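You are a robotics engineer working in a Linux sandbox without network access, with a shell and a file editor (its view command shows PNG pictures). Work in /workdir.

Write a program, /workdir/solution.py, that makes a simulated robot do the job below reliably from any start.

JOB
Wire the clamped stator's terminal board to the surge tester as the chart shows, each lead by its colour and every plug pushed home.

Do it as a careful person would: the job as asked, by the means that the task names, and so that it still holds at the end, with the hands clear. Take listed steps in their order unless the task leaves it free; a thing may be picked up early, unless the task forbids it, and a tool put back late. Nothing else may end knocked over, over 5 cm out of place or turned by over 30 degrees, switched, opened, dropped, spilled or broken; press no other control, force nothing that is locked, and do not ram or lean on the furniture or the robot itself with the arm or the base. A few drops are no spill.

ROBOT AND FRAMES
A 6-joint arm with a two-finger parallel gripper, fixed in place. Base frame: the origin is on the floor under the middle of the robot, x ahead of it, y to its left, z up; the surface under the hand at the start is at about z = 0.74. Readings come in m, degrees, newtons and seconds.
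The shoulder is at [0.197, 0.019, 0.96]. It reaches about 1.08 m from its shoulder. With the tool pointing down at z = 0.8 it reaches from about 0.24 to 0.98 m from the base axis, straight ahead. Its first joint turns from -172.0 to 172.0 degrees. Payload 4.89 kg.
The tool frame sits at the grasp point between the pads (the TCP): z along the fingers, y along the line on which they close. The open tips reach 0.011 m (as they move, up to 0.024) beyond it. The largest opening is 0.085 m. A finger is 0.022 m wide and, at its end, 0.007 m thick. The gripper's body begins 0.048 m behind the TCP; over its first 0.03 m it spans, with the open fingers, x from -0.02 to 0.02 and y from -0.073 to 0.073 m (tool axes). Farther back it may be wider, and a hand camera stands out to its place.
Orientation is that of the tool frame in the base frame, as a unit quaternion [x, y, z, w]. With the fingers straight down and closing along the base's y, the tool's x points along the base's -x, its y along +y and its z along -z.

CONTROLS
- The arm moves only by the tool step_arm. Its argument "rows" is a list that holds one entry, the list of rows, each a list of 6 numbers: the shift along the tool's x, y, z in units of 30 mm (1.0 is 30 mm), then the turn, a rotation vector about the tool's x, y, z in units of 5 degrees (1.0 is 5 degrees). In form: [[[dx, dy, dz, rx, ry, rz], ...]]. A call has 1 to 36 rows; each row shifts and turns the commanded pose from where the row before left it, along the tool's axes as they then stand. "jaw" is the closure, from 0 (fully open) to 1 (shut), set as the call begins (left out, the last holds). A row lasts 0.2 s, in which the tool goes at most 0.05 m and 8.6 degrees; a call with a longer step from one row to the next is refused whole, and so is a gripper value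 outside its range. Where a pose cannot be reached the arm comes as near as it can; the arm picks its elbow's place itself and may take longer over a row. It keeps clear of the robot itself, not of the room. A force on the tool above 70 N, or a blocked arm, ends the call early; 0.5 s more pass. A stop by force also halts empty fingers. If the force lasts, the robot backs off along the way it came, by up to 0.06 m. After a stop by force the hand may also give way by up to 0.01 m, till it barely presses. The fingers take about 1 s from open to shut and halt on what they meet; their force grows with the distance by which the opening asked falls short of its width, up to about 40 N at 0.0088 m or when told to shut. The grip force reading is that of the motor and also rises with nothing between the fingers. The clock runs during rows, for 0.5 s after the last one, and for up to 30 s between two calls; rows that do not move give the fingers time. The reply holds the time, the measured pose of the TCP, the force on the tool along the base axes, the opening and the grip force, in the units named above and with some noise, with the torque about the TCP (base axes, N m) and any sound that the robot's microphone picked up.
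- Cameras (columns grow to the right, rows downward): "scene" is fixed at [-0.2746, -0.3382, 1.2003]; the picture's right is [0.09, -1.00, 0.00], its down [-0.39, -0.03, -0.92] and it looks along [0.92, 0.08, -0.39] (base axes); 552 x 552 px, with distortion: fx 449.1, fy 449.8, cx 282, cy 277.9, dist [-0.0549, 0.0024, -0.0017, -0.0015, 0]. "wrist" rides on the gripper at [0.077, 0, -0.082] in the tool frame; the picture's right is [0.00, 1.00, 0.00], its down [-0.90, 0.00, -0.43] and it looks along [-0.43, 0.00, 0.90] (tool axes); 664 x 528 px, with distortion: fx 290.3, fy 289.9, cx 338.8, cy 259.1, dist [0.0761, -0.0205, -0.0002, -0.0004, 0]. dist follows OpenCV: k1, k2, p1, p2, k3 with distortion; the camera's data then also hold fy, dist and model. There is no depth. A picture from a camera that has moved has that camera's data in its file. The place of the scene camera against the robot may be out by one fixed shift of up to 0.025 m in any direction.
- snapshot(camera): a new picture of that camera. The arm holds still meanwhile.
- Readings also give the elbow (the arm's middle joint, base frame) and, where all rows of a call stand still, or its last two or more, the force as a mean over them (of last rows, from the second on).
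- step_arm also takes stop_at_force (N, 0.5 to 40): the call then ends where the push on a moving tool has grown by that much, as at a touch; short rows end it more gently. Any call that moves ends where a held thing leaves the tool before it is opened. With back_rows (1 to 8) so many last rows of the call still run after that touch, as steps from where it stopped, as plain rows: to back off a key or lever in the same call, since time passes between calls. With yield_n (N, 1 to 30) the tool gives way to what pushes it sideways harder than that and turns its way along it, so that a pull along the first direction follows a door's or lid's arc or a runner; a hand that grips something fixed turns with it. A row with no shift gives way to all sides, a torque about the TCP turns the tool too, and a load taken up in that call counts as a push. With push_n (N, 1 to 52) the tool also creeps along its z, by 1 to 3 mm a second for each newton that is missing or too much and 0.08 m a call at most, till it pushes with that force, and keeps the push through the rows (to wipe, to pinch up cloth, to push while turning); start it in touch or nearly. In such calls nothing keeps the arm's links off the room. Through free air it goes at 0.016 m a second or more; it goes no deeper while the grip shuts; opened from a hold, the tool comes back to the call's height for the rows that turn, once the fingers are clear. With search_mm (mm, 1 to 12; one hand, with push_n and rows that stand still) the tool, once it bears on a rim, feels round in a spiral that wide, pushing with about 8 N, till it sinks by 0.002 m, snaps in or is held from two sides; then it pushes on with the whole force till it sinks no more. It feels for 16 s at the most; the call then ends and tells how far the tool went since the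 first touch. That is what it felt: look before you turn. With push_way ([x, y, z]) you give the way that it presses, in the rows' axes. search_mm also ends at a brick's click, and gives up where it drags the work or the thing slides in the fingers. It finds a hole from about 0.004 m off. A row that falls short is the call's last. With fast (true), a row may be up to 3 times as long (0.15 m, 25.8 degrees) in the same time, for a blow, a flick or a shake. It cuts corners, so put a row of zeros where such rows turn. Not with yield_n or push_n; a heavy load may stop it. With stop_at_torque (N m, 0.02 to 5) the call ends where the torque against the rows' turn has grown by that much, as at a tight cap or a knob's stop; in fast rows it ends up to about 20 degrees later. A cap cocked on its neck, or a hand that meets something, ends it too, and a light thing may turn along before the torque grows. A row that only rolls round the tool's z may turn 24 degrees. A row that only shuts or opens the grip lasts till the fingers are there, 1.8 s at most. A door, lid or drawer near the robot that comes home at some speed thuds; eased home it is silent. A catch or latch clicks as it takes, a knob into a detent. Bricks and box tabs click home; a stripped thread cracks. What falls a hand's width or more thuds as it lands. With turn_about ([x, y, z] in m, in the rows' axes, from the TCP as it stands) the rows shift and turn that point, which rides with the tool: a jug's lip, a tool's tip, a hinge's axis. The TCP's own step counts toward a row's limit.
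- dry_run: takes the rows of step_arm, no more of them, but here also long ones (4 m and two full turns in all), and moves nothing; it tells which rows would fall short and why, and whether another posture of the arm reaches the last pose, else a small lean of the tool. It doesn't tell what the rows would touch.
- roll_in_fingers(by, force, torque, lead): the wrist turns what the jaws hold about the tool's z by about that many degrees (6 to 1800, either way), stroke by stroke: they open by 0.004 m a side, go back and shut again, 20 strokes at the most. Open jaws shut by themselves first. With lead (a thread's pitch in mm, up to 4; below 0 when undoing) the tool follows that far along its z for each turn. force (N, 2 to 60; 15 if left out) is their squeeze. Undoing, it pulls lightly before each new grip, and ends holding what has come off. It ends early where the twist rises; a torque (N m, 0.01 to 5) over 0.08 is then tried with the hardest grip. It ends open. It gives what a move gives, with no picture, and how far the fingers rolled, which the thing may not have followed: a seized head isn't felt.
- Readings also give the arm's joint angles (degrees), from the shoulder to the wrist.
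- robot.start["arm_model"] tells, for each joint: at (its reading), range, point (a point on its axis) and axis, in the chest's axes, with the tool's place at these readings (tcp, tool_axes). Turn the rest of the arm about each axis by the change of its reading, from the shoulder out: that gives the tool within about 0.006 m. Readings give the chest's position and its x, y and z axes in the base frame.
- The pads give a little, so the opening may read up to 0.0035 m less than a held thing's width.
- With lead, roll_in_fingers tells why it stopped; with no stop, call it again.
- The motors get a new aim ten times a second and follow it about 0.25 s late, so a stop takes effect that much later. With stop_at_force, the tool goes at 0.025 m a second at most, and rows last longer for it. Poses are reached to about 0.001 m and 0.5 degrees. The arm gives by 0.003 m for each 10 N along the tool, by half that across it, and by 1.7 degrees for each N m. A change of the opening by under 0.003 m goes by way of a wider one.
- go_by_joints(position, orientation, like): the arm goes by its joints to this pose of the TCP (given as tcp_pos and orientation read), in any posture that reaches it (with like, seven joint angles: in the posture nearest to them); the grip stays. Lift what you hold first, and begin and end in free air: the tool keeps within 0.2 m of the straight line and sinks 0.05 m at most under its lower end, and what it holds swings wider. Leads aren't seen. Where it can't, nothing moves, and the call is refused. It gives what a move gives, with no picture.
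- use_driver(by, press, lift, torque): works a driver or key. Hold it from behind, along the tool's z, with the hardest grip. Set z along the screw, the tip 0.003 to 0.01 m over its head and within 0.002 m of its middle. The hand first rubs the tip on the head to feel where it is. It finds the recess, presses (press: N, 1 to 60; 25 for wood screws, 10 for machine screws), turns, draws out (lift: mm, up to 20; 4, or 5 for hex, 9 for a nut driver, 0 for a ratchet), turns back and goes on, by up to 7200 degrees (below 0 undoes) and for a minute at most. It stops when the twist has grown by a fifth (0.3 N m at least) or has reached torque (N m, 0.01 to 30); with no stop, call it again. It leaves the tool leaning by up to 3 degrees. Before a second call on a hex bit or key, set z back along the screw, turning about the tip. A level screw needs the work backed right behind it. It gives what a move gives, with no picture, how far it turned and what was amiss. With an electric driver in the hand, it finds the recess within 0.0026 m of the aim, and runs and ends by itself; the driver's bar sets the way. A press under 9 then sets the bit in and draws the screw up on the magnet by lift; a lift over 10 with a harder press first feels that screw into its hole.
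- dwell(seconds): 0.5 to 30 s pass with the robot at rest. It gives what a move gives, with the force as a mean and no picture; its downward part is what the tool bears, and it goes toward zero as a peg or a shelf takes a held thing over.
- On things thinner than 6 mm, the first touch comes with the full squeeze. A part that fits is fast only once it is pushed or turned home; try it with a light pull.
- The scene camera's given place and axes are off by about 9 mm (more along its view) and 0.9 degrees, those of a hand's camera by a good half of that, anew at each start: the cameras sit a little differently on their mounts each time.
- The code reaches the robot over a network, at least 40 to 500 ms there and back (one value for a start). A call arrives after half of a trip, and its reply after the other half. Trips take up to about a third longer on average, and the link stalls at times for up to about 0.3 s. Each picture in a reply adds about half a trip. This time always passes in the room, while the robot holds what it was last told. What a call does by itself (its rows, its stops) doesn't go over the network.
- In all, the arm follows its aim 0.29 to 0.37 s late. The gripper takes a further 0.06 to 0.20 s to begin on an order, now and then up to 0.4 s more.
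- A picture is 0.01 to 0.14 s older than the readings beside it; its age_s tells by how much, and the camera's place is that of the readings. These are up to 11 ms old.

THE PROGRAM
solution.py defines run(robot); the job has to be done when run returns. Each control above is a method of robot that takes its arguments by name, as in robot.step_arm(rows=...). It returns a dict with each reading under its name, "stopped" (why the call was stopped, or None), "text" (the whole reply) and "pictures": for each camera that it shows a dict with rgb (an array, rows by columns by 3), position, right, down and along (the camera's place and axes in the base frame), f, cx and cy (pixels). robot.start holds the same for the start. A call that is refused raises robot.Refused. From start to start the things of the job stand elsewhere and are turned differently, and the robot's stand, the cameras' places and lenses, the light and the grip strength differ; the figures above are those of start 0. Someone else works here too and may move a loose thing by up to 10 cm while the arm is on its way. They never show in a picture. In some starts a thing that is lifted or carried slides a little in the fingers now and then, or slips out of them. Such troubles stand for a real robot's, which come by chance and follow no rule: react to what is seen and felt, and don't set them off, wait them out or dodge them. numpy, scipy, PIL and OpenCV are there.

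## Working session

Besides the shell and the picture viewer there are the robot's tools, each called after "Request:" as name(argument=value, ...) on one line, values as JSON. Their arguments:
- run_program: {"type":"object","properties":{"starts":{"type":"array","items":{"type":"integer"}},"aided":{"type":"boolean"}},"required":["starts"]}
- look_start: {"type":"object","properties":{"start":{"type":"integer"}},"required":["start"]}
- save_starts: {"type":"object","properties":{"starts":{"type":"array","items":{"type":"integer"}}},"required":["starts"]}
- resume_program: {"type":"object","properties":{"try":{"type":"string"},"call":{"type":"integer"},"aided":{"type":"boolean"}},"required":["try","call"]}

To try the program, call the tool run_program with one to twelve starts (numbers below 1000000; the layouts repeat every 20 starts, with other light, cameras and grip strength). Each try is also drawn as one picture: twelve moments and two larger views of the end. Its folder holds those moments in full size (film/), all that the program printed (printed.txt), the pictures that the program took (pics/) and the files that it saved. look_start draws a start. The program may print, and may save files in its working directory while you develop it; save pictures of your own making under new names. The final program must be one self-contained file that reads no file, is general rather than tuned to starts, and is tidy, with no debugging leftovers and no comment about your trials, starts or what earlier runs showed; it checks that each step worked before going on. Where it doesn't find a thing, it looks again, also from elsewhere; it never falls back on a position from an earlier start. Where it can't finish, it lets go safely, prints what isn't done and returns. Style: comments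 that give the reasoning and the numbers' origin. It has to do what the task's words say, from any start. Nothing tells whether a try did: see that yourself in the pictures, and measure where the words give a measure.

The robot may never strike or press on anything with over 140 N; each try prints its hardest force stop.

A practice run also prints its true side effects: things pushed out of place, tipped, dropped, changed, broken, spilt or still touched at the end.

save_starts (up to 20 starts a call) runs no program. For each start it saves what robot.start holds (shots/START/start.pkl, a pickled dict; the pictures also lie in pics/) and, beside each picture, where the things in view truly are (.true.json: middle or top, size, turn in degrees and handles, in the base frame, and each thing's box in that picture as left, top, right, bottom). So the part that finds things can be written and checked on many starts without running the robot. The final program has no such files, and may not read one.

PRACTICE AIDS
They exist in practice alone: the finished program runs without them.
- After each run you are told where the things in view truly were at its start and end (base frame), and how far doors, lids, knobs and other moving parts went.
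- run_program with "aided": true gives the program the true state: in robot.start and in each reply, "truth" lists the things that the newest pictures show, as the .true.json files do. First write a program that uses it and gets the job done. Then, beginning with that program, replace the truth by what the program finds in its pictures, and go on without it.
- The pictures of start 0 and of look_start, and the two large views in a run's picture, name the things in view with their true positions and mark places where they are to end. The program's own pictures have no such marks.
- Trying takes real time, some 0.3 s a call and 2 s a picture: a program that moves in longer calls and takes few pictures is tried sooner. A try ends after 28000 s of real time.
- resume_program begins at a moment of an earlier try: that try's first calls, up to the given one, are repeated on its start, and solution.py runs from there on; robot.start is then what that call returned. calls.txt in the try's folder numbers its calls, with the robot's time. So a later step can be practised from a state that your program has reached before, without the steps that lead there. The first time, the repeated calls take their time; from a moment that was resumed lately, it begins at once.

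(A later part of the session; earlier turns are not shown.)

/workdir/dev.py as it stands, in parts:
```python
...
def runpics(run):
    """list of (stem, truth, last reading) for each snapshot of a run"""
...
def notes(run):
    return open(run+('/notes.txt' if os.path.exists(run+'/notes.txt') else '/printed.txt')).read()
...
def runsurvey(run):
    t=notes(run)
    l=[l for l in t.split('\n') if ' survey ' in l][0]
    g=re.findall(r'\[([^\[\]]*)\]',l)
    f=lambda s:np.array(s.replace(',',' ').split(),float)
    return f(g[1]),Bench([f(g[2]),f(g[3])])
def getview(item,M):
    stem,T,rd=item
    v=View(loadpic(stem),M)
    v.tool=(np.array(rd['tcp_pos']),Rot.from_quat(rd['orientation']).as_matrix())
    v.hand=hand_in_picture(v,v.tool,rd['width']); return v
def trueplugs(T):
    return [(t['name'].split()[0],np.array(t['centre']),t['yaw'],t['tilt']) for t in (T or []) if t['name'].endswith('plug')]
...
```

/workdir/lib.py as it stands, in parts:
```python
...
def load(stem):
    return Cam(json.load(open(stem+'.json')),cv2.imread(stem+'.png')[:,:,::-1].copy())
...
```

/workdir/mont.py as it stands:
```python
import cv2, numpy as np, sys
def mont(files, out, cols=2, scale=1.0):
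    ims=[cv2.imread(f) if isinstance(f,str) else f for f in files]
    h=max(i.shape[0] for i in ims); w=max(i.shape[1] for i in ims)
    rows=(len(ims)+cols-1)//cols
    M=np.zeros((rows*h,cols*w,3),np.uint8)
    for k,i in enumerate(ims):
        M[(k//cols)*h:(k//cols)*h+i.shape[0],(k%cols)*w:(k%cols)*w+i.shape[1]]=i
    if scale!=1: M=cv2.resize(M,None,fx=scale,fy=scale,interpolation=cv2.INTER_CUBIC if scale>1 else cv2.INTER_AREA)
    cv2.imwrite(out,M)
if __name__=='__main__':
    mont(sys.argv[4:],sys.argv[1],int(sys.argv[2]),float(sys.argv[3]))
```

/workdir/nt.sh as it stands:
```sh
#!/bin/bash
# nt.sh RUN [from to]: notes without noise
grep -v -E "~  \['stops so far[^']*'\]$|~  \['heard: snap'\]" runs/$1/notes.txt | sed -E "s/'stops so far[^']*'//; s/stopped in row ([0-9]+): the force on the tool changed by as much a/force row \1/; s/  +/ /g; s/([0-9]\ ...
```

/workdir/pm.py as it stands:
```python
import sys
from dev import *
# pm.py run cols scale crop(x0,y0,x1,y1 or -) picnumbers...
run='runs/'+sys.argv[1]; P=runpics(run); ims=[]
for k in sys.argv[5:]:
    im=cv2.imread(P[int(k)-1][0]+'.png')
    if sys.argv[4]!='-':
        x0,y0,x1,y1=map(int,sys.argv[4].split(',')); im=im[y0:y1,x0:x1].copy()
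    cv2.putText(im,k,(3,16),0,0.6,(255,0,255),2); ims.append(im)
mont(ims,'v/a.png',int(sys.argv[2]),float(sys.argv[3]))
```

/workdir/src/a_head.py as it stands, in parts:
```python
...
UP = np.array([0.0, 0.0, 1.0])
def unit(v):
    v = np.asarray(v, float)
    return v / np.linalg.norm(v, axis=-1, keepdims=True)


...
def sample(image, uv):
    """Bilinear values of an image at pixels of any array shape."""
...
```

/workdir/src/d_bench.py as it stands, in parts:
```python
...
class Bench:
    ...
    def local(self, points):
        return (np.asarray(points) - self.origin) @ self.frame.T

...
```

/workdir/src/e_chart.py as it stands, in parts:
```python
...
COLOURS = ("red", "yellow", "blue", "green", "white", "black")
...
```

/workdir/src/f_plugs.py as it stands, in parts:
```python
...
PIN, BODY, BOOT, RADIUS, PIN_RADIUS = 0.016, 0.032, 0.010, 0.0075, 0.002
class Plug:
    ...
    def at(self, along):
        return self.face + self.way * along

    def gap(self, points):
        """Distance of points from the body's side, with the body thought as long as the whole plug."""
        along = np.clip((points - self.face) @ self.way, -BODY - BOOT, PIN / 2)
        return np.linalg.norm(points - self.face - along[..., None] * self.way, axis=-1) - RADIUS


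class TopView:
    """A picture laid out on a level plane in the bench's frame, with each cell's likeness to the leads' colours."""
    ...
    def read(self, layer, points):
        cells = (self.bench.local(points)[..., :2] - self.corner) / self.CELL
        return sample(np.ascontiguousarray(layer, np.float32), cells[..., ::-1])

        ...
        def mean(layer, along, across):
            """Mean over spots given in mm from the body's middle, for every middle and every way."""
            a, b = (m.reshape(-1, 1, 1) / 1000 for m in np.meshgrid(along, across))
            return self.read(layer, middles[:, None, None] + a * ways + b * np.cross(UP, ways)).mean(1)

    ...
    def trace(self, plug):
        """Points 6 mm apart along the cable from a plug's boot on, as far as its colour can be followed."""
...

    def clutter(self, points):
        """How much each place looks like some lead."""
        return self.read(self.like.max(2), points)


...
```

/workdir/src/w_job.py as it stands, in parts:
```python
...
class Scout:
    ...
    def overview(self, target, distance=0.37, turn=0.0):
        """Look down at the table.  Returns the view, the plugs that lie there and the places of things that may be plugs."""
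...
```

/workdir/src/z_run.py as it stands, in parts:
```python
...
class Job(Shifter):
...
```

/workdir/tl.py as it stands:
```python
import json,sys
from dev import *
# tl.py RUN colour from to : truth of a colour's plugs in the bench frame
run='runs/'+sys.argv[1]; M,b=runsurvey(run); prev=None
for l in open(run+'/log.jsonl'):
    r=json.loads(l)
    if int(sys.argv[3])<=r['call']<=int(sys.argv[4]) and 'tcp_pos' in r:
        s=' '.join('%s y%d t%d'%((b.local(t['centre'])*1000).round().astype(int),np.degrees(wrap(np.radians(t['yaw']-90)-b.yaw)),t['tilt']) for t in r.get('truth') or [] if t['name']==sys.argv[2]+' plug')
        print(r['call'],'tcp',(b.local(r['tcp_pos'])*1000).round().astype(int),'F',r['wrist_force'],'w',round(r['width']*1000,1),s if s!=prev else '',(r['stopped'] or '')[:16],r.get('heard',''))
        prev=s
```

View /workdir/v/a.png

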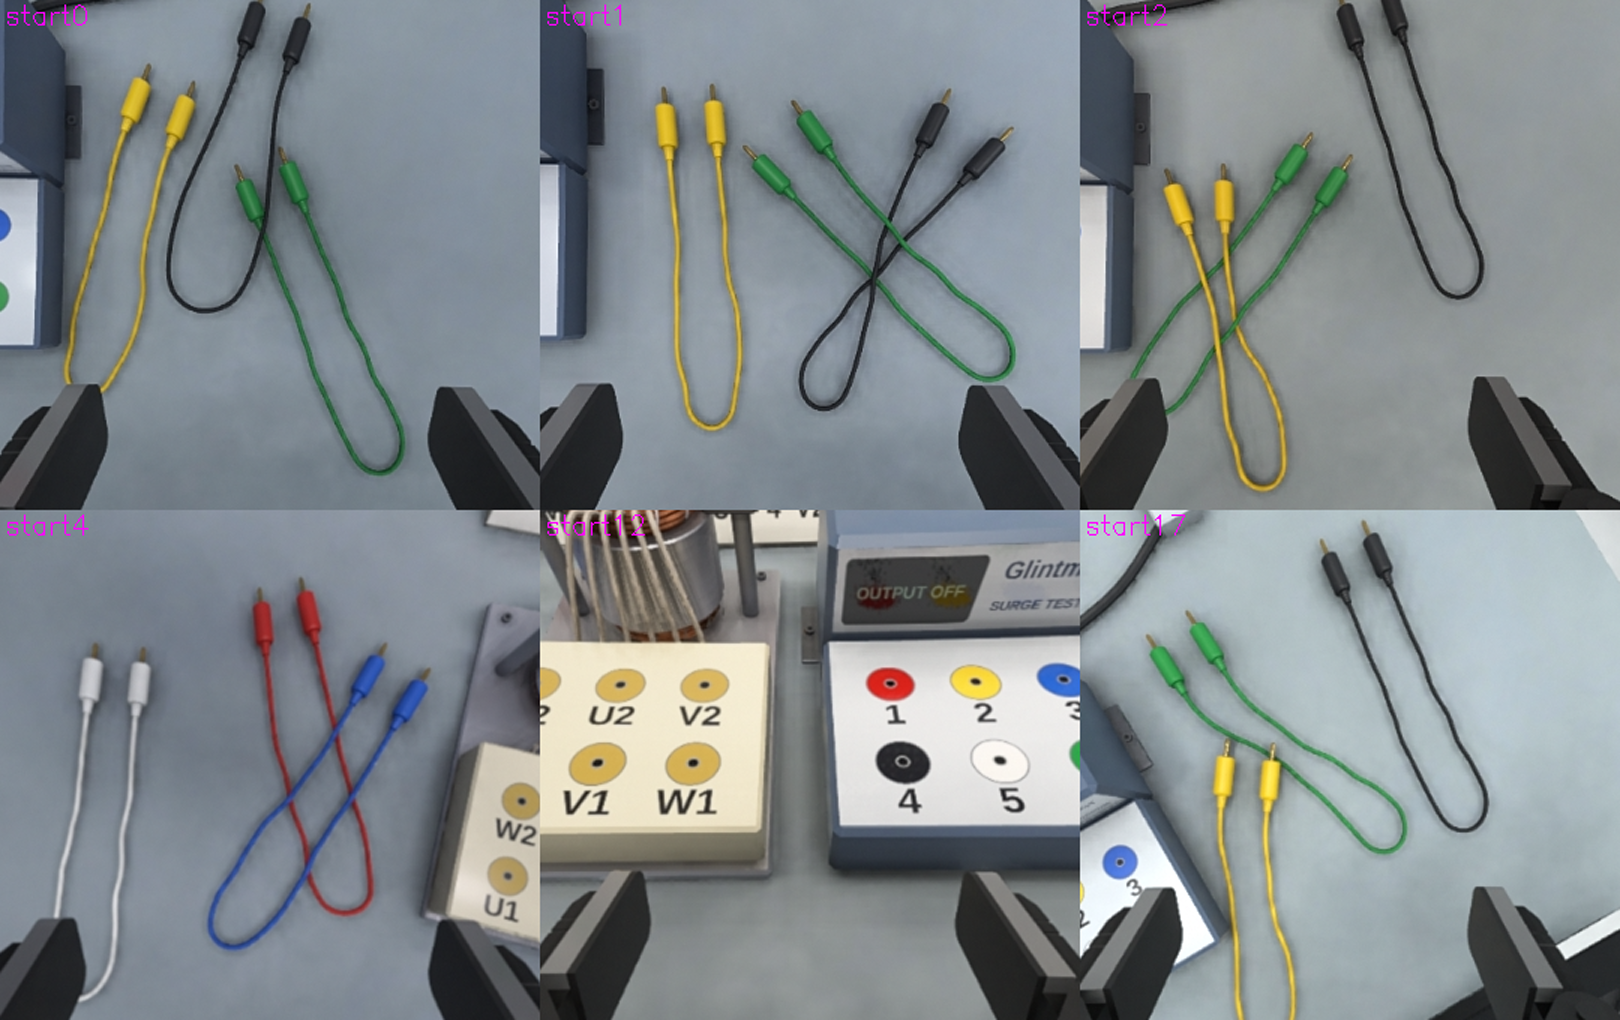

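```bash
cd /workdir && ./nt.sh 012_start4 287 420 | grep -v -E "\] (in|home|held|near|grip|cable|pinch) " | head -24; python3 - <<'E'
import json
n=0
for l in open('runs/012_start17/log.jsonl'):
    r=json.loads(l)
    if any('out of reach' in e for e in r.get('extra',[])):
        n+=1
        if n in(1,2,11,13,14): print(r['call'],r['tcp_pos'],r['joint angles'],[e[:420] for e in r['extra']])
E
python3 pm.py 012_start4 3 0.6 - 61 63 65 67 69 71; cp v/a.png v/b.png; python3 pm.py 012_start2 1 1 - 12
```

```text
[287 p65 t766.8] == red 3 2 0 0
[287 p65 t766.8] draw 7 45 [-0.119 0.068 0.002 ] [-0.040 -0.069 0. ] [-0.133 0.062 0.002 ] 1 0 0.261
[292 p66 t786.9] ~ force row 7 []
[301 p67 t808.3] == red 3 2 0 0
[301 p67 t808.3] draw 5 45 [-0.152 0.008 0.002 ] [-0.014 -0.078 0. ] [-0.156 -0.016 0.002 ] 1 3.141 0.261
[305 p68 t824.1] ~ force row 8 []
[314 p69 t844.3] == red 3 1 1 0
[314 p69 t844.3] plan 0.933 -1 35.0 -30.0 [-0.134 0.006 0.007]
[320 p70 t863.7] ~ force row 3 []
[320 p70 t863.7] trouble the fingers did not get down beside the red plug
[326 p72 t877.5] == red 3 2 0 1
[326 p72 t877.5] draw 14 45 [-0.186 -0.121 0.002 ] [ 0.070 -0.143 0. ] [-0.159 -0.163 0.002 ] -1 0 0.261
[330 p73 t890.2] ~ force row 8 []
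[338 p74 t909.3] == red 3 2 2 1
[338 p74 t909.3] plan 0.658 -1 30.0 -20.0 [-0.133 -0.079 0.007]
[350 p77 t939.6] ~ force row 6 []
[351 p77 t943.1] ~ stopped in row 2: it sank and bears again, or is held from t ['the tool went since the first touch: [0.000, 0.000, -0.005]']
[351 p77 t943.1] felt [-0.138 2.046 3.629] [0.01 2.03 3.87]
[381 p89 t1030.7] trouble no loose red plug was found
[407 p101 t1108.4] trouble no loose red plug was found
81 [-0.0249, -0.5943, 0.8866] [-115.9, 40.1, 0.0, 72.2, -59.3, -78.3, -58.0] ["out of reach, approached as far as the arm can: row 3 (row 3: the arm would meet the robot's body; short by 0.028 m and 6.0 degrees)"]
84 [-0.025, -0.5942, 0.8866] [-115.9, 40.1, 0.0, 72.3, -59.2, -78.4, -58.0] ["out of reach, approached as far as the arm can: row 1 (row 1: the arm would meet the robot's body; short by 0.03 m and 7.0 degrees)"]
300 [-0.07, -0.6124, 0.9119] [-119.8, 44.4, 0.0, 61.6, 65.2, 76.2, 11.4] ["out of reach, approached as far as the arm can: row 4 (row 4: the arm would meet the robot's body; short by 0.01 m and 8.0 degrees)"]
475 [-0.0705, -0.6123, 0.9122] [-119.8, 44.6, 0.0, 61.3, 64.8, 76.3, 10.5] ["out of reach, approached as far as the arm can: row 4 (row 4: the arm would meet the robot's body; short by 0.011 m and 8.0 degrees)"]
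493 [0.0254, -0.4719, 0.9454] [-108.6, 18.7, 0.0, 95.1, -51.8, -93.8, -9.6] ["out of reach, approached as far as the arm can: row 4 (row 4: the arm would meet the robot's body; short by 0.025 m and 5.0 degrees)"]
```

View /workdir/v/b.png

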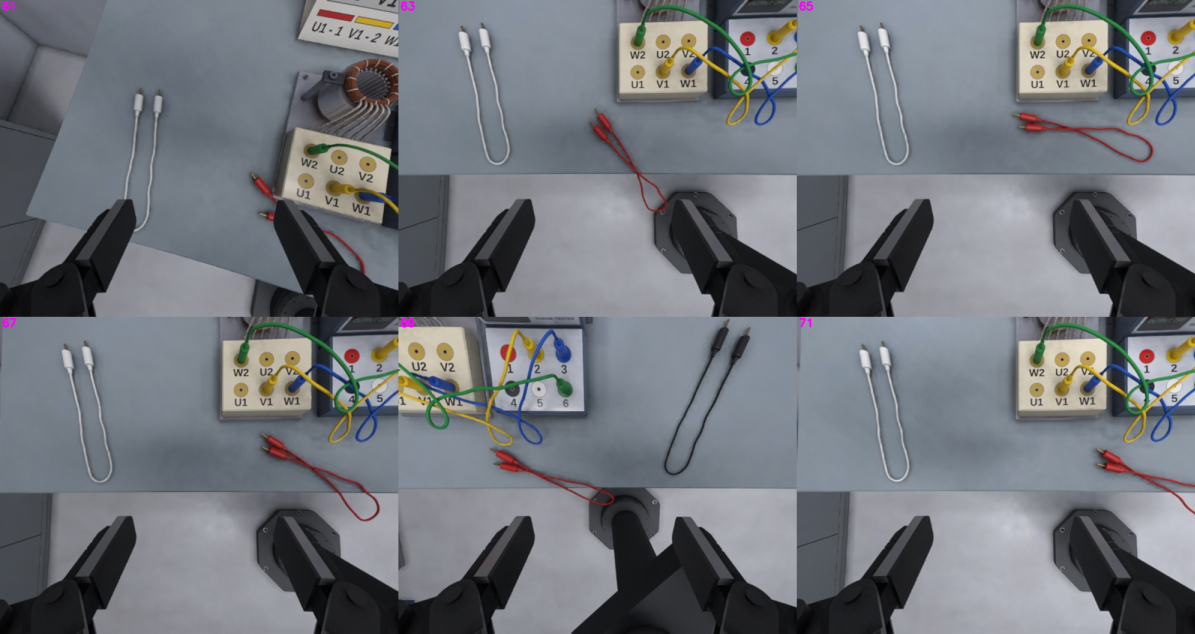

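View /workdir/v/a.png

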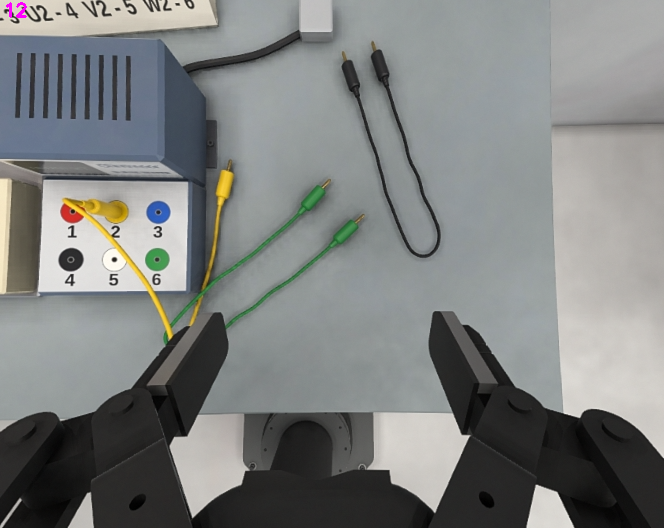

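```bash
cd /workdir && cat > t16.py <<'E'
from dev import *
ims=[]
for run,k,x,y in (('012_start0',7,300,170),('012_start1',7,350,180),('012_start2',7,215,205),('012_start4',6,320,210),('012_start4',12,320,210),('012_start12',8,280,200)):
    P=runpics('runs/'+run)
    im=cv2.imread(P[k-1][0]+'.png')[y:y+110,x:x+110].copy(); im=cv2.resize(im,None,fx=4.5,fy=4.5,interpolation=cv2.INTER_CUBIC); cv2.putText(im,run[4:],(3,16),0,0.6,(255,0,255),1); ims.append(im)
mont(ims,'v/a.png',3,1)
E
python3 t16.py; ./nt.sh 012_start12 0 30
```

```text
[15 p7 t38.7] survey 46 0.090 [-0.001 0.005 -0.004 0.005 -0.007 -0.000] [array([ 0.646, -0.118, 0.780, -0.786]), array([ 0.514, -0.249, 0.780, -0.787 ])]
[23 p11 t64.7] == blue 5 2 2 0
[23 p11 t64.7] plan 0.132 -1 30.0 50.0 [0.170 0.208 0.007]
[25 p12 t71.6] near 1.0 [0.594 0.348 0.254] 0.009
[28 p12 t79.6] grip 0.014 [ 0.484 0.246 -0.306] [ 0.14 -0.17 -0.1 ]
```

View /workdir/v/a.png

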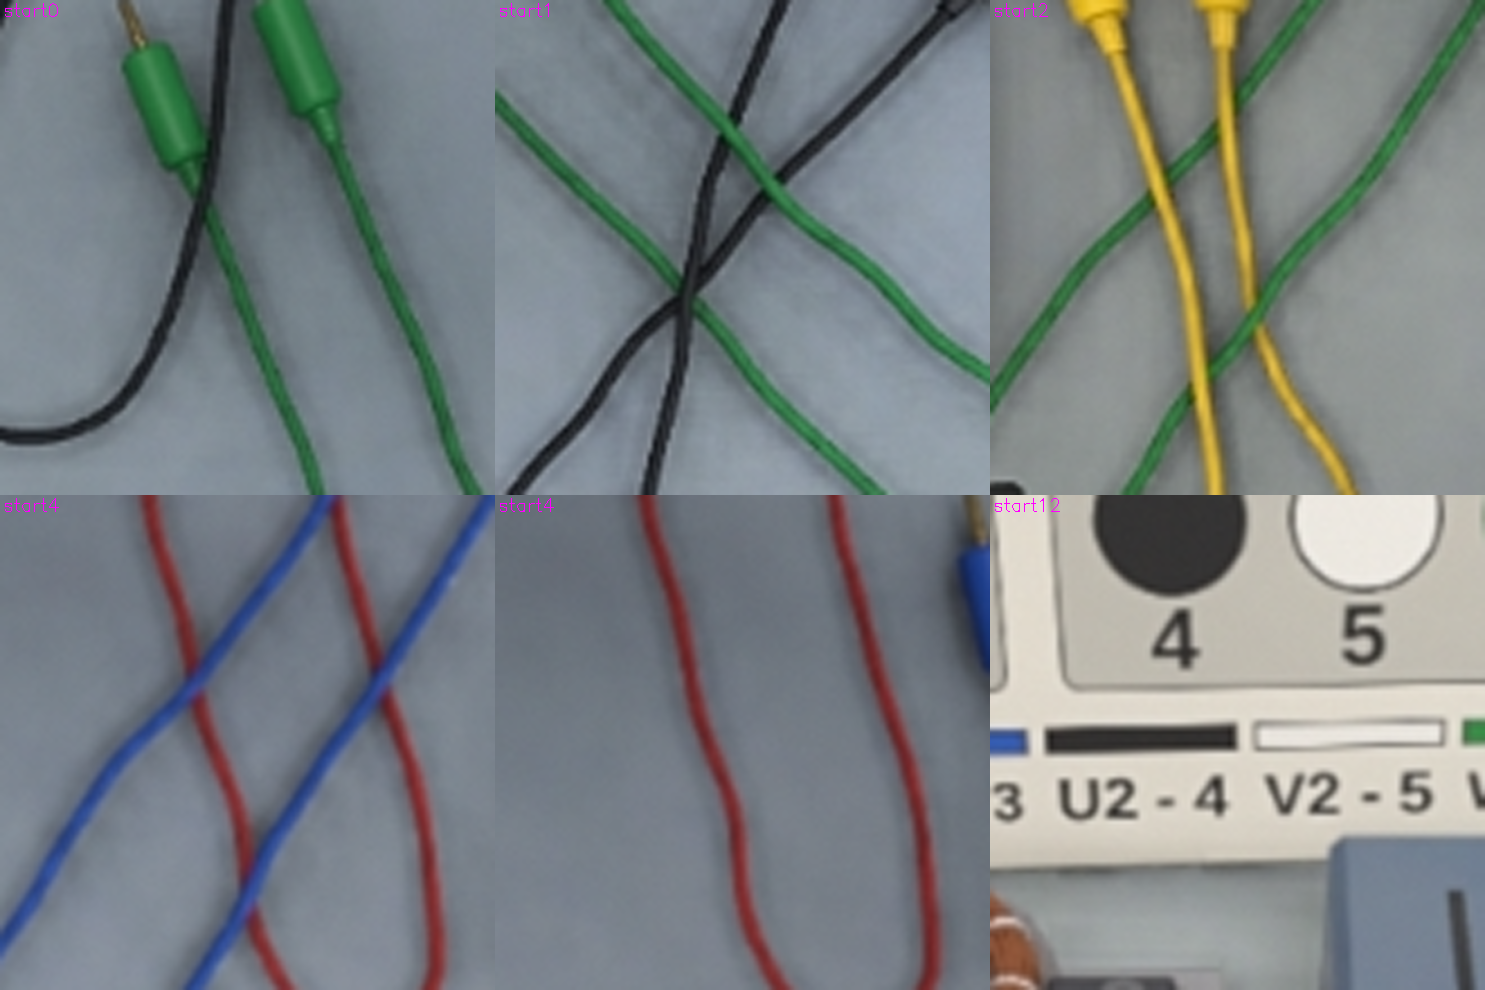

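```bash
cd /workdir && cat > t17.py <<'E'
import json,sys,re
from dev import *
# insertion errors: true plug (at the pose 24 mm above) against the surveyed socket and against the true socket
for run in sys.argv[1:]:
    run='runs/'+run; M,b=runsurvey(run); L=[json.loads(l) for l in open(run+'/log.jsonl')]; C={r['call']:r for r in L}
    last=[r for r in L if r.get('truth')]
    homes={}
    for r in last:
        for c,p,y,t in trueplugs(r['truth']):
            d=np.linalg.norm((b.sockets-p)[:,:2],axis=1)
            if d.min()<0.003 and p[2]<0.7945 and t<2: homes.setdefault(d.argmin(),[]).append(p-b.sockets[d.argmin()])
    print(run,'socket err board',(np.mean([np.mean(homes[k],0) for k in homes if k<6],0)*1000).round(2),'tester',(np.mean([np.mean(homes[k],0) for k in homes if k>=6],0)*1000).round(2))
    col=None;first=False
    for l in notes(run).split('\n'):
        w=l.split()
        if len(w)>5 and w[3]=='==': col,s=w[4],int(w[5])
        if len(w)>5 and w[3]=='plan': pl=w[5:8]
        if len(w)>5 and w[3]=='held': first=True; hs=l.split(']')[3:5]
        if len(w)>5 and w[3]=='in' and first:
            first=False; n=int(w[0][1:]); r=C[n-1]; P=[(np.linalg.norm(p-b.sockets[s]),p,t) for c,p,y,t in trueplugs(r['truth']) if c==col]
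            v=np.array(re.findall(r'\[([^\[\]]*)\]',l)[1].split(),float)
            if P and min(P,key=lambda q:q[0])[0]<0.06:
                _,p,t=min(P,key=lambda q:q[0]); R=Rot.from_quat(r['orientation']).as_matrix(); f=unit(R[:,2]*[1,1,0]); sd=np.cross(UP,f)
                e=(p-b.sockets[s])*1000-((np.array(r['tcp_pos'])-np.array(C[n]['tcp_pos']))*1000+v)
                print('  ',col[:3],s,pl,'inhand err fwd %.1f side %.1f up %.1f tilt %d'%(e@f,e@sd,e[2]-13,t),'tcp err fwd %.1f side %.1f'%(v@f,v@sd),'h %.0f'%v[2])
E
python3 t17.py 012_start4 012_start12 012_start17 012_start0 012_start2| cut -c1-130
```

```text
runs/012_start4 socket err board [-0.26  1.1  12.3 ] tester [ 0.1  0.8 12.1]
   blu 5 ['-1', '30.0', '50.0'] inhand err fwd 0.5 side -0.8 up 0.9 tilt 1 tcp err fwd -0.3 side -0.4 h 15
   blu 8 ['-1', '35.0', '50.0'] inhand err fwd -3.6 side -0.2 up 1.6 tilt 2 tcp err fwd 0.8 side -0.3 h 14
   blu 8 ['-1', '30.0', '50.0'] inhand err fwd 0.6 side -0.7 up 0.5 tilt 1 tcp err fwd -0.3 side -1.0 h 14
   yel 7 ['-1', '30.0', '-50.0'] inhand err fwd 0.7 side -0.4 up 1.1 tilt 0 tcp err fwd -0.7 side 0.9 h 7
   yel 4 ['-1', '45.0', '-40.0'] inhand err fwd 0.9 side -0.8 up -0.2 tilt 1 tcp err fwd -1.2 side 0.1 h 6
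   red 3 ['-1', '30.0', '-20.0'] inhand err fwd -0.1 side -0.7 up 0.6 tilt 1 tcp err fwd -0.2 side 0.6 h 14
   whi 2 ['1', '35.0', '70.0'] inhand err fwd 0.9 side -0.4 up 1.0 tilt 1 tcp err fwd 0.5 side -1.4 h 14
   whi 10 ['1', '40.0', '-50.0'] inhand err fwd -0.0 side -0.9 up 0.4 tilt 2 tcp err fwd 0.3 side 0.8 h 14
   bla 9 ['-1', '30.0', '-50.0'] inhand err fwd -0.1 side -0.4 up 1.0 tilt 0 tcp err fwd -0.6 side 0.8 h 7
   bla 1 ['-1', '35.0', '-10.0'] inhand err fwd 1.3 side -0.7 up -0.0 tilt 1 tcp err fwd 0.0 side 0.5 h 15
runs/012_start12 socket err board [-0.8   0.09 12.1 ] tester [-0.52  0.27 12.3 ]
   blu 5 ['-1', '30.0', '50.0'] inhand err fwd 0.2 side 0.7 up 0.3 tilt 1 tcp err fwd -0.6 side 0.2 h 7
   blu 8 ['-1', '30.0', '50.0'] inhand err fwd 0.8 side -0.8 up 1.9 tilt 1 tcp err fwd -0.3 side 0.7 h 6
   yel 7 ['-1', '30.0', '-50.0'] inhand err fwd 0.8 side -0.6 up 0.4 tilt 0 tcp err fwd -0.2 side -0.4 h 6
   yel 4 ['-1', '45.0', '-40.0'] inhand err fwd 0.2 side -1.1 up 0.4 tilt 1 tcp err fwd -0.6 side -0.7 h 6
   red 6 ['-1', '35.0', '-50.0'] inhand err fwd 0.3 side -0.4 up 0.3 tilt 1 tcp err fwd -0.6 side 0.2 h 7
   red 3 ['-1', '45.0', '-30.0'] inhand err fwd 0.3 side 0.0 up 0.3 tilt 0 tcp err fwd -1.2 side -0.3 h 6
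   whi 2 ['-1', '35.0', '70.0'] inhand err fwd 0.4 side -0.1 up 0.7 tilt 0 tcp err fwd -0.7 side -0.1 h 5
   whi 10 ['-1', '45.0', '-50.0'] inhand err fwd -2.8 side -1.0 up -0.0 tilt 0 tcp err fwd 0.5 side 0.3 h 15
   bla 9 ['-1', '30.0', '-50.0'] inhand err fwd 0.3 side -0.7 up 0.1 tilt 1 tcp err fwd -0.7 side -0.6 h 7
   bla 1 ['-1', '40.0', '-10.0'] inhand err fwd 1.0 side -0.2 up -0.2 tilt 1 tcp err fwd 0.2 side -0.4 h 14
runs/012_start17 socket err board [ 0.31 -0.27 12.7 ] tester [ 0.49 -1.3  12.9 ]
   yel 7 ['1', '30.0', '-40.0'] inhand err fwd 0.4 side 1.1 up 1.1 tilt 0 tcp err fwd 0.5 side 0.2 h 7
   yel 4 ['1', '45.0', '-10.0'] inhand err fwd -0.4 side 0.3 up 0.7 tilt 1 tcp err fwd 0.3 side -0.2 h 6
   blu 5 ['-1', '30.0', '50.0'] inhand err fwd -0.7 side 0.2 up -0.3 tilt 1 tcp err fwd 0.7 side 0.0 h 6
   blu 8 ['-1', '35.0', '10.0'] inhand err fwd -0.2 side 0.8 up 0.1 tilt 2 tcp err fwd 0.7 side 0.1 h 8
   red 3 ['-1', '30.0', '80.0'] inhand err fwd -0.0 side 0.1 up -0.1 tilt 1 tcp err fwd 0.0 side 0.5 h 6
   red 6 ['-1', '35.0', '-50.0'] inhand err fwd 0.3 side 0.9 up -0.5 tilt 0 tcp err fwd -0.3 side 0.5 h 7
   whi 2 ['1', '35.0', '70.0'] inhand err fwd -0.1 side -0.6 up -0.9 tilt 0 tcp err fwd 0.0 side -0.2 h 6
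   whi 10 ['-1', '35.0', '-50.0'] inhand err fwd -3.1 side 1.9 up 1.9 tilt 2 tcp err fwd -0.1 side 0.4 h 14
   whi 10 ['-1', '35.0', '-50.0'] inhand err fwd -3.5 side 1.0 up 3.6 tilt 2 tcp err fwd -0.7 side -0.3 h 13
   whi 10 ['-1', '35.0', '-50.0'] inhand err fwd -3.7 side 0.8 up 0.4 tilt 2 tcp err fwd -1.3 side -1.4 h 16
   whi 10 ['-1', '45.0', '-50.0'] inhand err fwd 0.2 side 0.6 up -0.0 tilt 0 tcp err fwd 0.2 side 0.1 h 9
runs/012_start0 socket err board [-0.3   0.04 12.3 ] tester [-0.01 -0.17 12.45]
   blu 5 ['-1', '30.0', '50.0'] inhand err fwd -0.9 side 0.6 up 0.2 tilt 1 tcp err fwd -0.2 side 0.0 h 6
   blu 8 ['-1', '35.0', '50.0'] inhand err fwd 0.3 side 0.2 up -0.2 tilt 1 tcp err fwd -1.1 side -0.0 h 6
   yel 7 ['-1', '30.0', '-50.0'] inhand err fwd -0.8 side -0.3 up 0.8 tilt 1 tcp err fwd 0.3 side -0.3 h 6
   yel 4 ['-1', '45.0', '-50.0'] inhand err fwd 0.9 side -0.4 up 0.2 tilt 0 tcp err fwd -0.5 side -0.4 h 6
   red 3 ['-1', '30.0', '80.0'] inhand err fwd -0.1 side 0.8 up -0.3 tilt 1 tcp err fwd -0.4 side -0.4 h 6
   red 6 ['-1', '35.0', '-50.0'] inhand err fwd 0.6 side 0.2 up -0.2 tilt 0 tcp err fwd -0.6 side 0.1 h 6
   bla 9 ['-1', '30.0', '-50.0'] inhand err fwd 0.5 side -0.3 up -0.2 tilt 1 tcp err fwd -0.9 side -0.3 h 6
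   bla 1 ['-1', '35.0', '-10.0'] inhand err fwd 0.3 side -0.4 up 0.1 tilt 1 tcp err fwd -0.6 side 0.2 h 7
   whi 2 ['1', '35.0', '70.0'] inhand err fwd 0.4 side 0.9 up -0.3 tilt 1 tcp err fwd 1.0 side -0.2 h 15
   whi 2 ['1', '35.0', '70.0'] inhand err fwd 0.5 side -0.1 up 0.6 tilt 0 tcp err fwd -0.6 side -0.6 h 6
   whi 10 ['-1', '30.0', '10.0'] inhand err fwd 0.9 side 0.5 up 0.2 tilt 1 tcp err fwd -0.8 side 0.3 h 7
runs/012_start2 socket err board [ 0.11  0.9  12.3 ] tester [ 0.4  0.9 12.1]
   yel 7 ['-1', '30.0', '-50.0'] inhand err fwd 0.3 side -0.1 up -1.8 tilt 1 tcp err fwd -1.0 side -0.0 h 7
   blu 5 ['-1', '30.0', '50.0'] inhand err fwd -0.1 side 0.4 up -0.1 tilt 0 tcp err fwd -0.1 side 0.2 h 5
   blu 8 ['-1', '45.0', '50.0'] inhand err fwd 0.9 side -0.1 up -0.5 tilt 1 tcp err fwd -0.8 side -0.0 h 6
   red 3 ['-1', '30.0', '50.0'] inhand err fwd 0.9 side 0.2 up -0.7 tilt 1 tcp err fwd -0.0 side -0.4 h 6
   red 6 ['-1', '35.0', '-50.0'] inhand err fwd 0.4 side 1.1 up -0.2 tilt 2 tcp err fwd -0.2 side -0.0 h 6
   whi 2 ['-1', '30.0', '70.0'] inhand err fwd 0.3 side -0.3 up 0.4 tilt 1 tcp err fwd 0.4 side 0.8 h 7
   whi 10 ['-1', '35.0', '-50.0'] inhand err fwd 0.1 side -0.0 up -0.2 tilt 5 tcp err fwd 0.0 side -0.2 h 6
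   bla 9 ['-1', '30.0', '-50.0'] inhand err fwd 0.3 side 0.3 up 0.1 tilt 1 tcp err fwd 0.0 side 0.3 h 15
   bla 1 ['-1', '35.0', '-10.0'] inhand err fwd 1.0 side 0.5 up 0.6 tilt 2 tcp err fwd -0.5 side 0.3 h 10
```

```bash
cd /workdir && ./nt.sh 012_start4 50 68 | grep -v "~"; python3 tl.py 012_start4 blue 53 68 | cut -c1-120;  ./nt.sh 012_start12 225 252 | grep -v "~"; ./nt.sh 012_start17 520 600 | grep -A40 "== white 10" | grep -v "~" | head -32
```

```text
[50 p14 t133.5] == blue 8 1 1 0
[50 p14 t133.5] plan 0.584 -1 35.0 50.0 [0.005 0.314 0.007]
[54 p15 t153.0] near 1.0 [1.126 0.127 0.530] 0.009
[57 p15 t159.4] grip 0.015 [ 0.619 -1.373 1.974] [ 0.27 -0.51 2.88]
[61 p17 t168.8] held [ 0.004 -0. 0.038] [ 0.568 -0. 0.822] 0.0 [-2.892 0.6 2.849]
[64 p17 t175.8] in [ 0.845 -0.212 13.771] [-0.3 1.1 1.7]
[65 p17 t189.0] felt [-3.455 1.387 5.171] [0.29 1.18 7.23]
[66 p17 t191.8] home [-3.055 1.387 0.071] [ 2.68 -0.41 19.9 ] 
[67 p17 t193.6] home [-2.755 1.487 -1.528] [ 2.83 -0.45 21.15] 
[68 p17 t196.1] rake 0 [ 0.28 0.25 -0.56]
53 tcp [-13 283  72] F [-0.4, 0.2, 0.4] w 23.9 [-27  49  53] y55 t1 [ -1 304   8] y-120 t90  
55 tcp [-12 286  35] F [0.9, -0.5, -0.6] w 23.9   
56 tcp [-10 286  26] F [0.6, 0.3, 2.0] w 23.9   
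57 tcp [-10 285  26] F [0.4, -0.5, 2.3] w 15.0 [-27  49  53] y55 t1 [  1 302   7] y-123 t90  
58 tcp [  17 -149  162] F [0.1, -1.0, -0.5] w 15.0 [-27  49  53] y55 t1 [  29 -135  142] y-36 t2  
60 tcp [  -3 -150  148] F [-0.7, 1.2, -0.5] w 15.0 [-27  49  53] y55 t1 [   8 -135  128] y-36 t2  
62 tcp [  14 -153  148] F [0.7, 0.3, 0.3] w 15.0 [-27  50  53] y55 t1 [  26 -139  128] y-36 t2  
63 tcp [  13 -153   97] F [-0.2, 0.5, 0.4] w 15.0 [-27  50  53] y55 t1 [  25 -138   78] y-36 t2  
64 tcp [  13 -154   89] F [-0.3, 1.1, 1.7] w 15.0 [-27  50  53] y55 t1 [  24 -139   69] y-36 t2 stopped in row 6 
65 tcp [   9 -156   80] F [-0.2, -0.3, 1.0] w 14.9 [-27  50  53] y55 t0 [  22 -140   64] y-27 t12 stopped in row 2 
66 tcp [   9 -156   75] F [4.1, -0.9, 19.9] w 14.9 [-27  50  53] y55 t0 [  22 -140   59] y-27 t12  
67 tcp [   9 -155   73] F [4.0, -0.3, 21.7] w 14.9 [-27  50  53] y55 t0 [  22 -140   59] y-29 t10  
68 tcp [   9 -156   89] F [-0.5, -0.3, 0.2] w 14.9 [-27  50  53] y56 t0 [  22 -140   75] y-29 t10  
[228 p55 t653.8] == white 10 1 1 0
[228 p55 t653.8] plan 1.508 -1 45.0 -50.0 [0.029 0.302 0.007]
[230 p56 t659.7] near 1.0 [0.050 0.541 0.248] 0.004
[233 p56 t667.5] grip 0.014 [-0.312 -0.232 -0.165] [ 0.12 0.23 -0.01]
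[237 p58 t676.3] held [ 0.010 -0. 0.035] [ 0.704 -0. 0.709] 0.0 [-2.41 0.8 1.830]
[240 p58 t686.5] in [ 0.269 -0.548 15.028] [ 1.5 -0.2 1.8]
[241 p58 t691.7] felt [-0.030 -1.148 4.628] [ 0.31 -0.25 5.63]
[242 p58 t694.8] home [ 0.169 -0.848 1.428] [ 0.61 0.37 22.24] 
[243 p58 t697.8] rake 0 [ 0.18 -0.05 -0.37]
[247 p60 t710.6] in [ 0.369 -0.548 15.028] [ 0.3 -0.8 0.1]
[248 p60 t717.7] felt [ 1.769 -0.348 4.728] [-0.49 -0.07 6.52]
[249 p60 t720.7] home [ 1.569 -0.748 -1.371] [-0.45 -1.81 15.12] snap
[532 p103 t1349.7] == white 10 1 1 0
[532 p103 t1349.7] plan 1.384 -1 35.0 -50.0 [0.039 0.332 0.007]
[536 p104 t1367.7] near 1.0 [0.794 0.203 0.587 ] 0.014
[539 p104 t1374.3] grip 0.014 [ 0.289 -0.145 0.216] [-0.24 0.01 0.22]
[543 p106 t1382.4] held [ 0.005 -0. 0.037 ] [ 0.575 -0. 0.817] -2.291 [-1.379 -0.9 3.392]
[546 p106 t1391.3] in [ 0.367 -0.223 14.094] [-0.5 -1.3 1.5]
[547 p106 t1408.7] felt [-0.533 6.276 12.094] [ 0.01 -0.39 7.82]
[552 p108 t1414.5] held [ 0.004 -0.000 0.040] [ 0.542 -0. 0.839] 1.145 [-1.007 0. -1.491]
[555 p108 t1423.6] in [ 0.367 0.676 12.594] [0.1 0.1 0.3]
[556 p108 t1441.0] felt [-4.233 4.676 10.494] [ 0.19 -0.29 7.88]
[561 p110 t1446.7] held [ 0.004 -0.000 0.040] [ 0.542 -0. 0.839] 14.323 [-2.568 0.1 -2.378]
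[564 p110 t1455.7] in [ 0.091 1.851 15.672] [0.8 0.1 0.3]
[565 p110 t1473.1] felt [ 6.191 4.051 13.972] [-0.21 -0.04 7.77]
[570 p110 t1487.1] trouble the plug did not go into its socket
[574 p111 t1494.0] == white 10 1 1 1
[574 p111 t1494.0] plan 1.508 -1 45.0 -50.0 [0.028 0.314 0.007]
[576 p112 t1499.4] near 1.0 [0.328 0.133 0.409] 0.015
[579 p112 t1506.1] grip 0.014 [-0.098 -0.996 0.336 ] [-0.17 0.04 0.19]
[583 p114 t1514.1] held [ 0.009 -0. 0.036 ] [ 0.706 -0. 0.707] 0.0 [-1.414 -0.9 1.413]
[586 p114 t1523.7] in [-0.087 -0.203 8.711] [ 0.7 -0.3 -2.6]
[587 p114 t1526.9] home [ 0.412 0.096 -0.088] [-1.4 -2.7 12.1] snap
```

```bash
cd /workdir && ./nt.sh 012_start17 396 432 | cut -c1-150; python3 - <<'E'
import json
for l in open('runs/012_start17/log.jsonl'):
    r=json.loads(l)
    if 402<=r['call']<=406 and 'tcp_pos' in r: print(r['call'],r['tcp_pos'],r['joint angles'],r['wrist_force'],[e[:200] for e in r['extra']])
E
python3 - <<'E'
import re
s=open('/workdir/src/f_plugs.py').read()
s=s.replace('''        """Distance of points from the body's side, with the body thought as long as the whole plug."""
        along = np.clip((points - self.face) @ self.way, -BODY - BOOT, PIN / 2)
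        return np.linalg.norm(points - self.face - along[..., None] * self.way, axis=-1) - RADIUS
''','''        """Distance of points from the pin, the body and the boot."""
        along = (points - self.face) @ self.way
        off = np.linalg.norm(points - self.face - along[..., None] * self.way, axis=-1)
        return np.min([np.hypot(np.maximum(off - radius, 0), along - np.clip(along, low, high))
                       for low, high, radius in ((0, PIN, PIN_RADIUS), (-BODY, 0, RADIUS), (-BODY - BOOT, 0, 0.004))], axis=0)
''')
s=s.replace('''    def clutter(self, points):''','''    def covers(self, plug, colours):
        """How often cables of these other colours pass over the half of the cable that is next to this plug."""
        line = self.trace(plug)[:38]
        if len(line) < 3 or not colours:
            return 0
        fine = np.array([np.interp(np.arange(0, len(line) - 1, 0.2), np.arange(len(line)), c) for c in line.T]).T
        across = np.cross(UP, unit(np.gradient(fine, axis=0)))[:, None] * np.linspace(-0.002, 0.002, 5)[:, None]
        like = self.read(self.like, fine[:, None] + across)
        own = like[..., COLOURS.index(plug.colour)].max(1)
        other = like[:, 2, [COLOURS.index(c) for c in colours]].max(1)
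        hidden = (own < 0.5 * np.median(own)) & (other > 0.4)
        return int(np.sum(np.diff(np.flatnonzero(hidden), prepend=-9) > 4))

    def clutter(self, points):''')
s=s.replace('''        return sample(np.ascontiguousarray(layer, np.float32), cells[..., ::-1])''','''        return sample(np.ascontiguousarray(layer, np.float32), cells[..., ::-1])''')
open('/workdir/src/f_plugs.py','w').write(s)
E
cat > t18.py <<'E'
from dev import *
import pickle,sys
exec(open('src/z_run.py').read())
class R: pass
for run,k,sv in (('012_start0',7,-1),('012_start1',7,-1),('012_start2',7,-1),('012_start4',6,1),('012_start12',10,-1),('012_start17',7,-1),('012_start1',32,-1),('012_start2',12,-1),('012_start4',7,-1),('012_start0',6,1),('012_start1',6,1)):
    r=R(); r.start=pickle.load(open('shots/%s/start.pkl'%run.split('start')[1],'rb')); J=Job(r)
    M,b=runsurvey('runs/'+run); J.bench=b; v=getview(runpics('runs/'+run)[k-1],M)
    J.look_at=lambda *a,**k:v
    _,plugs,dbt=J.overview(b.at(0.05,sv*.33)); top=TopView(v,b,0.002,b.at(0.05,sv*.33),0.33)
    print(run,k,[(p.colour[:3],int(b.local(p.face)[1]*1000),len(top.trace(p)),top.covers(p,[c for c in COLOURS if c!=p.colour])) for p in plugs])
E
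python3 t18.py
```

```text
[400 p74 t1006.8] == black 9 1 1 1
[400 p74 t1006.8] plan 4.101 1 30.0 -90.0 [ 0.194 -0.486 0.007]
[401 p74 t1014.4] ~ ['out of reach, approached as far as the arm can: row 12 (row 12: the ar']
[401 p74 t1014.4] trouble the arm was stopped on its way: out of reach
[409 p77 t1032.3] == black 1 1 0 0
[409 p77 t1032.3] move [ 0.213 -0.491 0.007] [ 0.15 -0.39 0.007] -139.629 1 3.141 0.785
[411 p78 t1040.5] near 1.0 [ 1.390 -2.044 0.111] 0.004
[413 p78 t1045.0] ~ force row 3 []
[413 p78 t1045.0] trouble the fingers did not get down beside the black plug
[417 p79 t1051.4] == black 1 1 0 1
[417 p79 t1051.4] move [ 0.194 -0.504 0.007] [ 0.15 -0.39 0.007] -143.749 1 3.141 0.785
[419 p80 t1061.3] near 0.939 [ 0.657 -1.654 0.184] -0.012
[421 p80 t1065.7] ~ force row 3 []
[421 p80 t1065.7] trouble the fingers did not get down beside the black plug
[425 p81 t1072.0] == black 1 1 0 2
[425 p81 t1072.0] move [ 0.195 -0.504 0.007] [ 0.15 -0.39 0.007] -145.314 1 3.141 0.785
[427 p82 t1080.3] near 0.939 [ 0.982 -2.016 0.066] 0.011
[429 p82 t1084.8] ~ force row 3 []
[429 p82 t1084.8] trouble the fingers did not get down beside the black plug
402 [0.0142, -0.5481, 0.9551] [-110.2, 15.4, 0.0, 98.7, 104.7, 87.0, -68.1] [0.3, -0.1, -0.1] []
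403 [0.0142, -0.5481, 0.9551] [-110.2, 15.4, 0.0, 98.7, 104.7, 87.0, -68.1] [-0.6, 0.5, 1.6] []
404 [0.0918, -0.4106, 0.9899] [-92.6, -13.2, 0.0, 134.5, 141.1, 110.3, -135.7] [1.0, -0.8, 0.3] []
406 [0.1713, -0.5797, 0.8893] [-89.8, 18.1, 0.0, 118.9, 158.3, 95.9, -165.6] [0.3, 0.1, -0.3] []
012_start0 7 [('yel', -234, 34, 0), ('yel', -270, 35, 0), ('gre', -351, 45, 0), ('gre', -316, 45, 1), ('bla', -326, 45, 0), ('bla', -363, 45, 0)]
012_start1 7 [('yel', -232, 45, 0), ('yel', -270, 45, 0), ('gre', -341, 38, 0), ('gre', -305, 33, 1), ('bla', -450, 45, 1), ('bla', -494, 45, 1)]
012_start2 7 [('yel', -245, 45, 1), ('yel', -203, 45, 0), ('gre', -342, 35, 1), ('gre', -309, 31, 2), ('bla', -345, 45, 0), ('bla', -381, 45, 0)]
012_start4 6 [('red', 317, 45, 2), ('blu', 248, 45, 0), ('blu', 211, 45, 0), ('whi', 467, 26, 0), ('whi', 429, 37, 0)]
012_start12 10 [('yel', -225, 45, 0), ('yel', -261, 45, 0), ('gre', -353, 45, 2), ('gre', -314, 45, 2), ('bla', -398, 13, 0), ('bla', -430, 24, 0)]
012_start17 7 [('yel', -238, 45, 0), ('yel', -270, 45, 0), ('gre', -273, 45, 0), ('gre', -234, 45, 1), ('bla', -435, 45, 0), ('bla', -397, 45, 0)]
012_start1 32 [('gre', -311, 40, 1), ('bla', -436, 45, 1), ('bla', -473, 40, 0)]
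012_start2 12 [('yel', -198, 22, 1), ('gre', -313, 35, 0), ('gre', -354, 28, 0), ('bla', -381, 45, 0), ('bla', -345, 45, 0)]
012_start4 7 [('yel', -224, 29, 0), ('yel', -261, 39, 0), ('gre', -323, 45, 0), ('gre', -285, 45, 0), ('bla', -405, 45, 0), ('bla', -441, 45, 0)]
012_start0 6 [('red', 328, 45, 0), ('red', 290, 45, 0), ('blu', 244, 45, 0), ('blu', 211, 45, 0), ('whi', 421, 38, 0), ('whi', 386, 19, 0)]
012_start1 6 [('red', 297, 45, 0), ('red', 335, 45, 0), ('blu', 238, 45, 0), ('blu', 277, 45, 0), ('whi', 401, 45, 0), ('whi', 365, 45, 0)]
```

```bash
cd /workdir && python3 pm.py 012_start17 3 0.7 - 77 78 80; python3 tl.py 012_start17 black 409 421 | cut -c1-130
```

```text
410 tcp [ 212 -478   76] F [0.2, 0.6, 0.5] w 23.7 [ 197 -498    8] y93 t90 [ 216 -487    8] y88 t90  
412 tcp [ 215 -476   38] F [0.1, -0.9, 2.5] w 23.7 [ 197 -498    7] y93 t90 [ 216 -487    8] y88 t90  
413 tcp [ 215 -476   37] F [0.8, 0.3, 0.0] w 23.7 [ 197 -500    7] y93 t90 [ 216 -487    8] y88 t90 stopped in row 3 
414 tcp [ 215 -476   37] F [0.5, -0.5, -0.4] w 23.7   
415 tcp [ 215 -476   87] F [0.3, 0.5, 0.6] w 23.7   
416 tcp [ -28 -236  249] F [-0.2, 0.5, -0.3] w 84.8   
418 tcp [ 195 -490   75] F [0.0, 0.6, -0.2] w 24.1   
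420 tcp [ 195 -489   39] F [0.2, -0.5, 4.4] w 24.1 [ 197 -500    7] y93 t90 [ 216 -487    7] y87 t90  
421 tcp [ 196 -489   39] F [-0.6, 0.5, 0.2] w 24.5 [ 197 -500    8] y93 t90 [ 219 -488    7] y86 t90 stopped in row 3 
```

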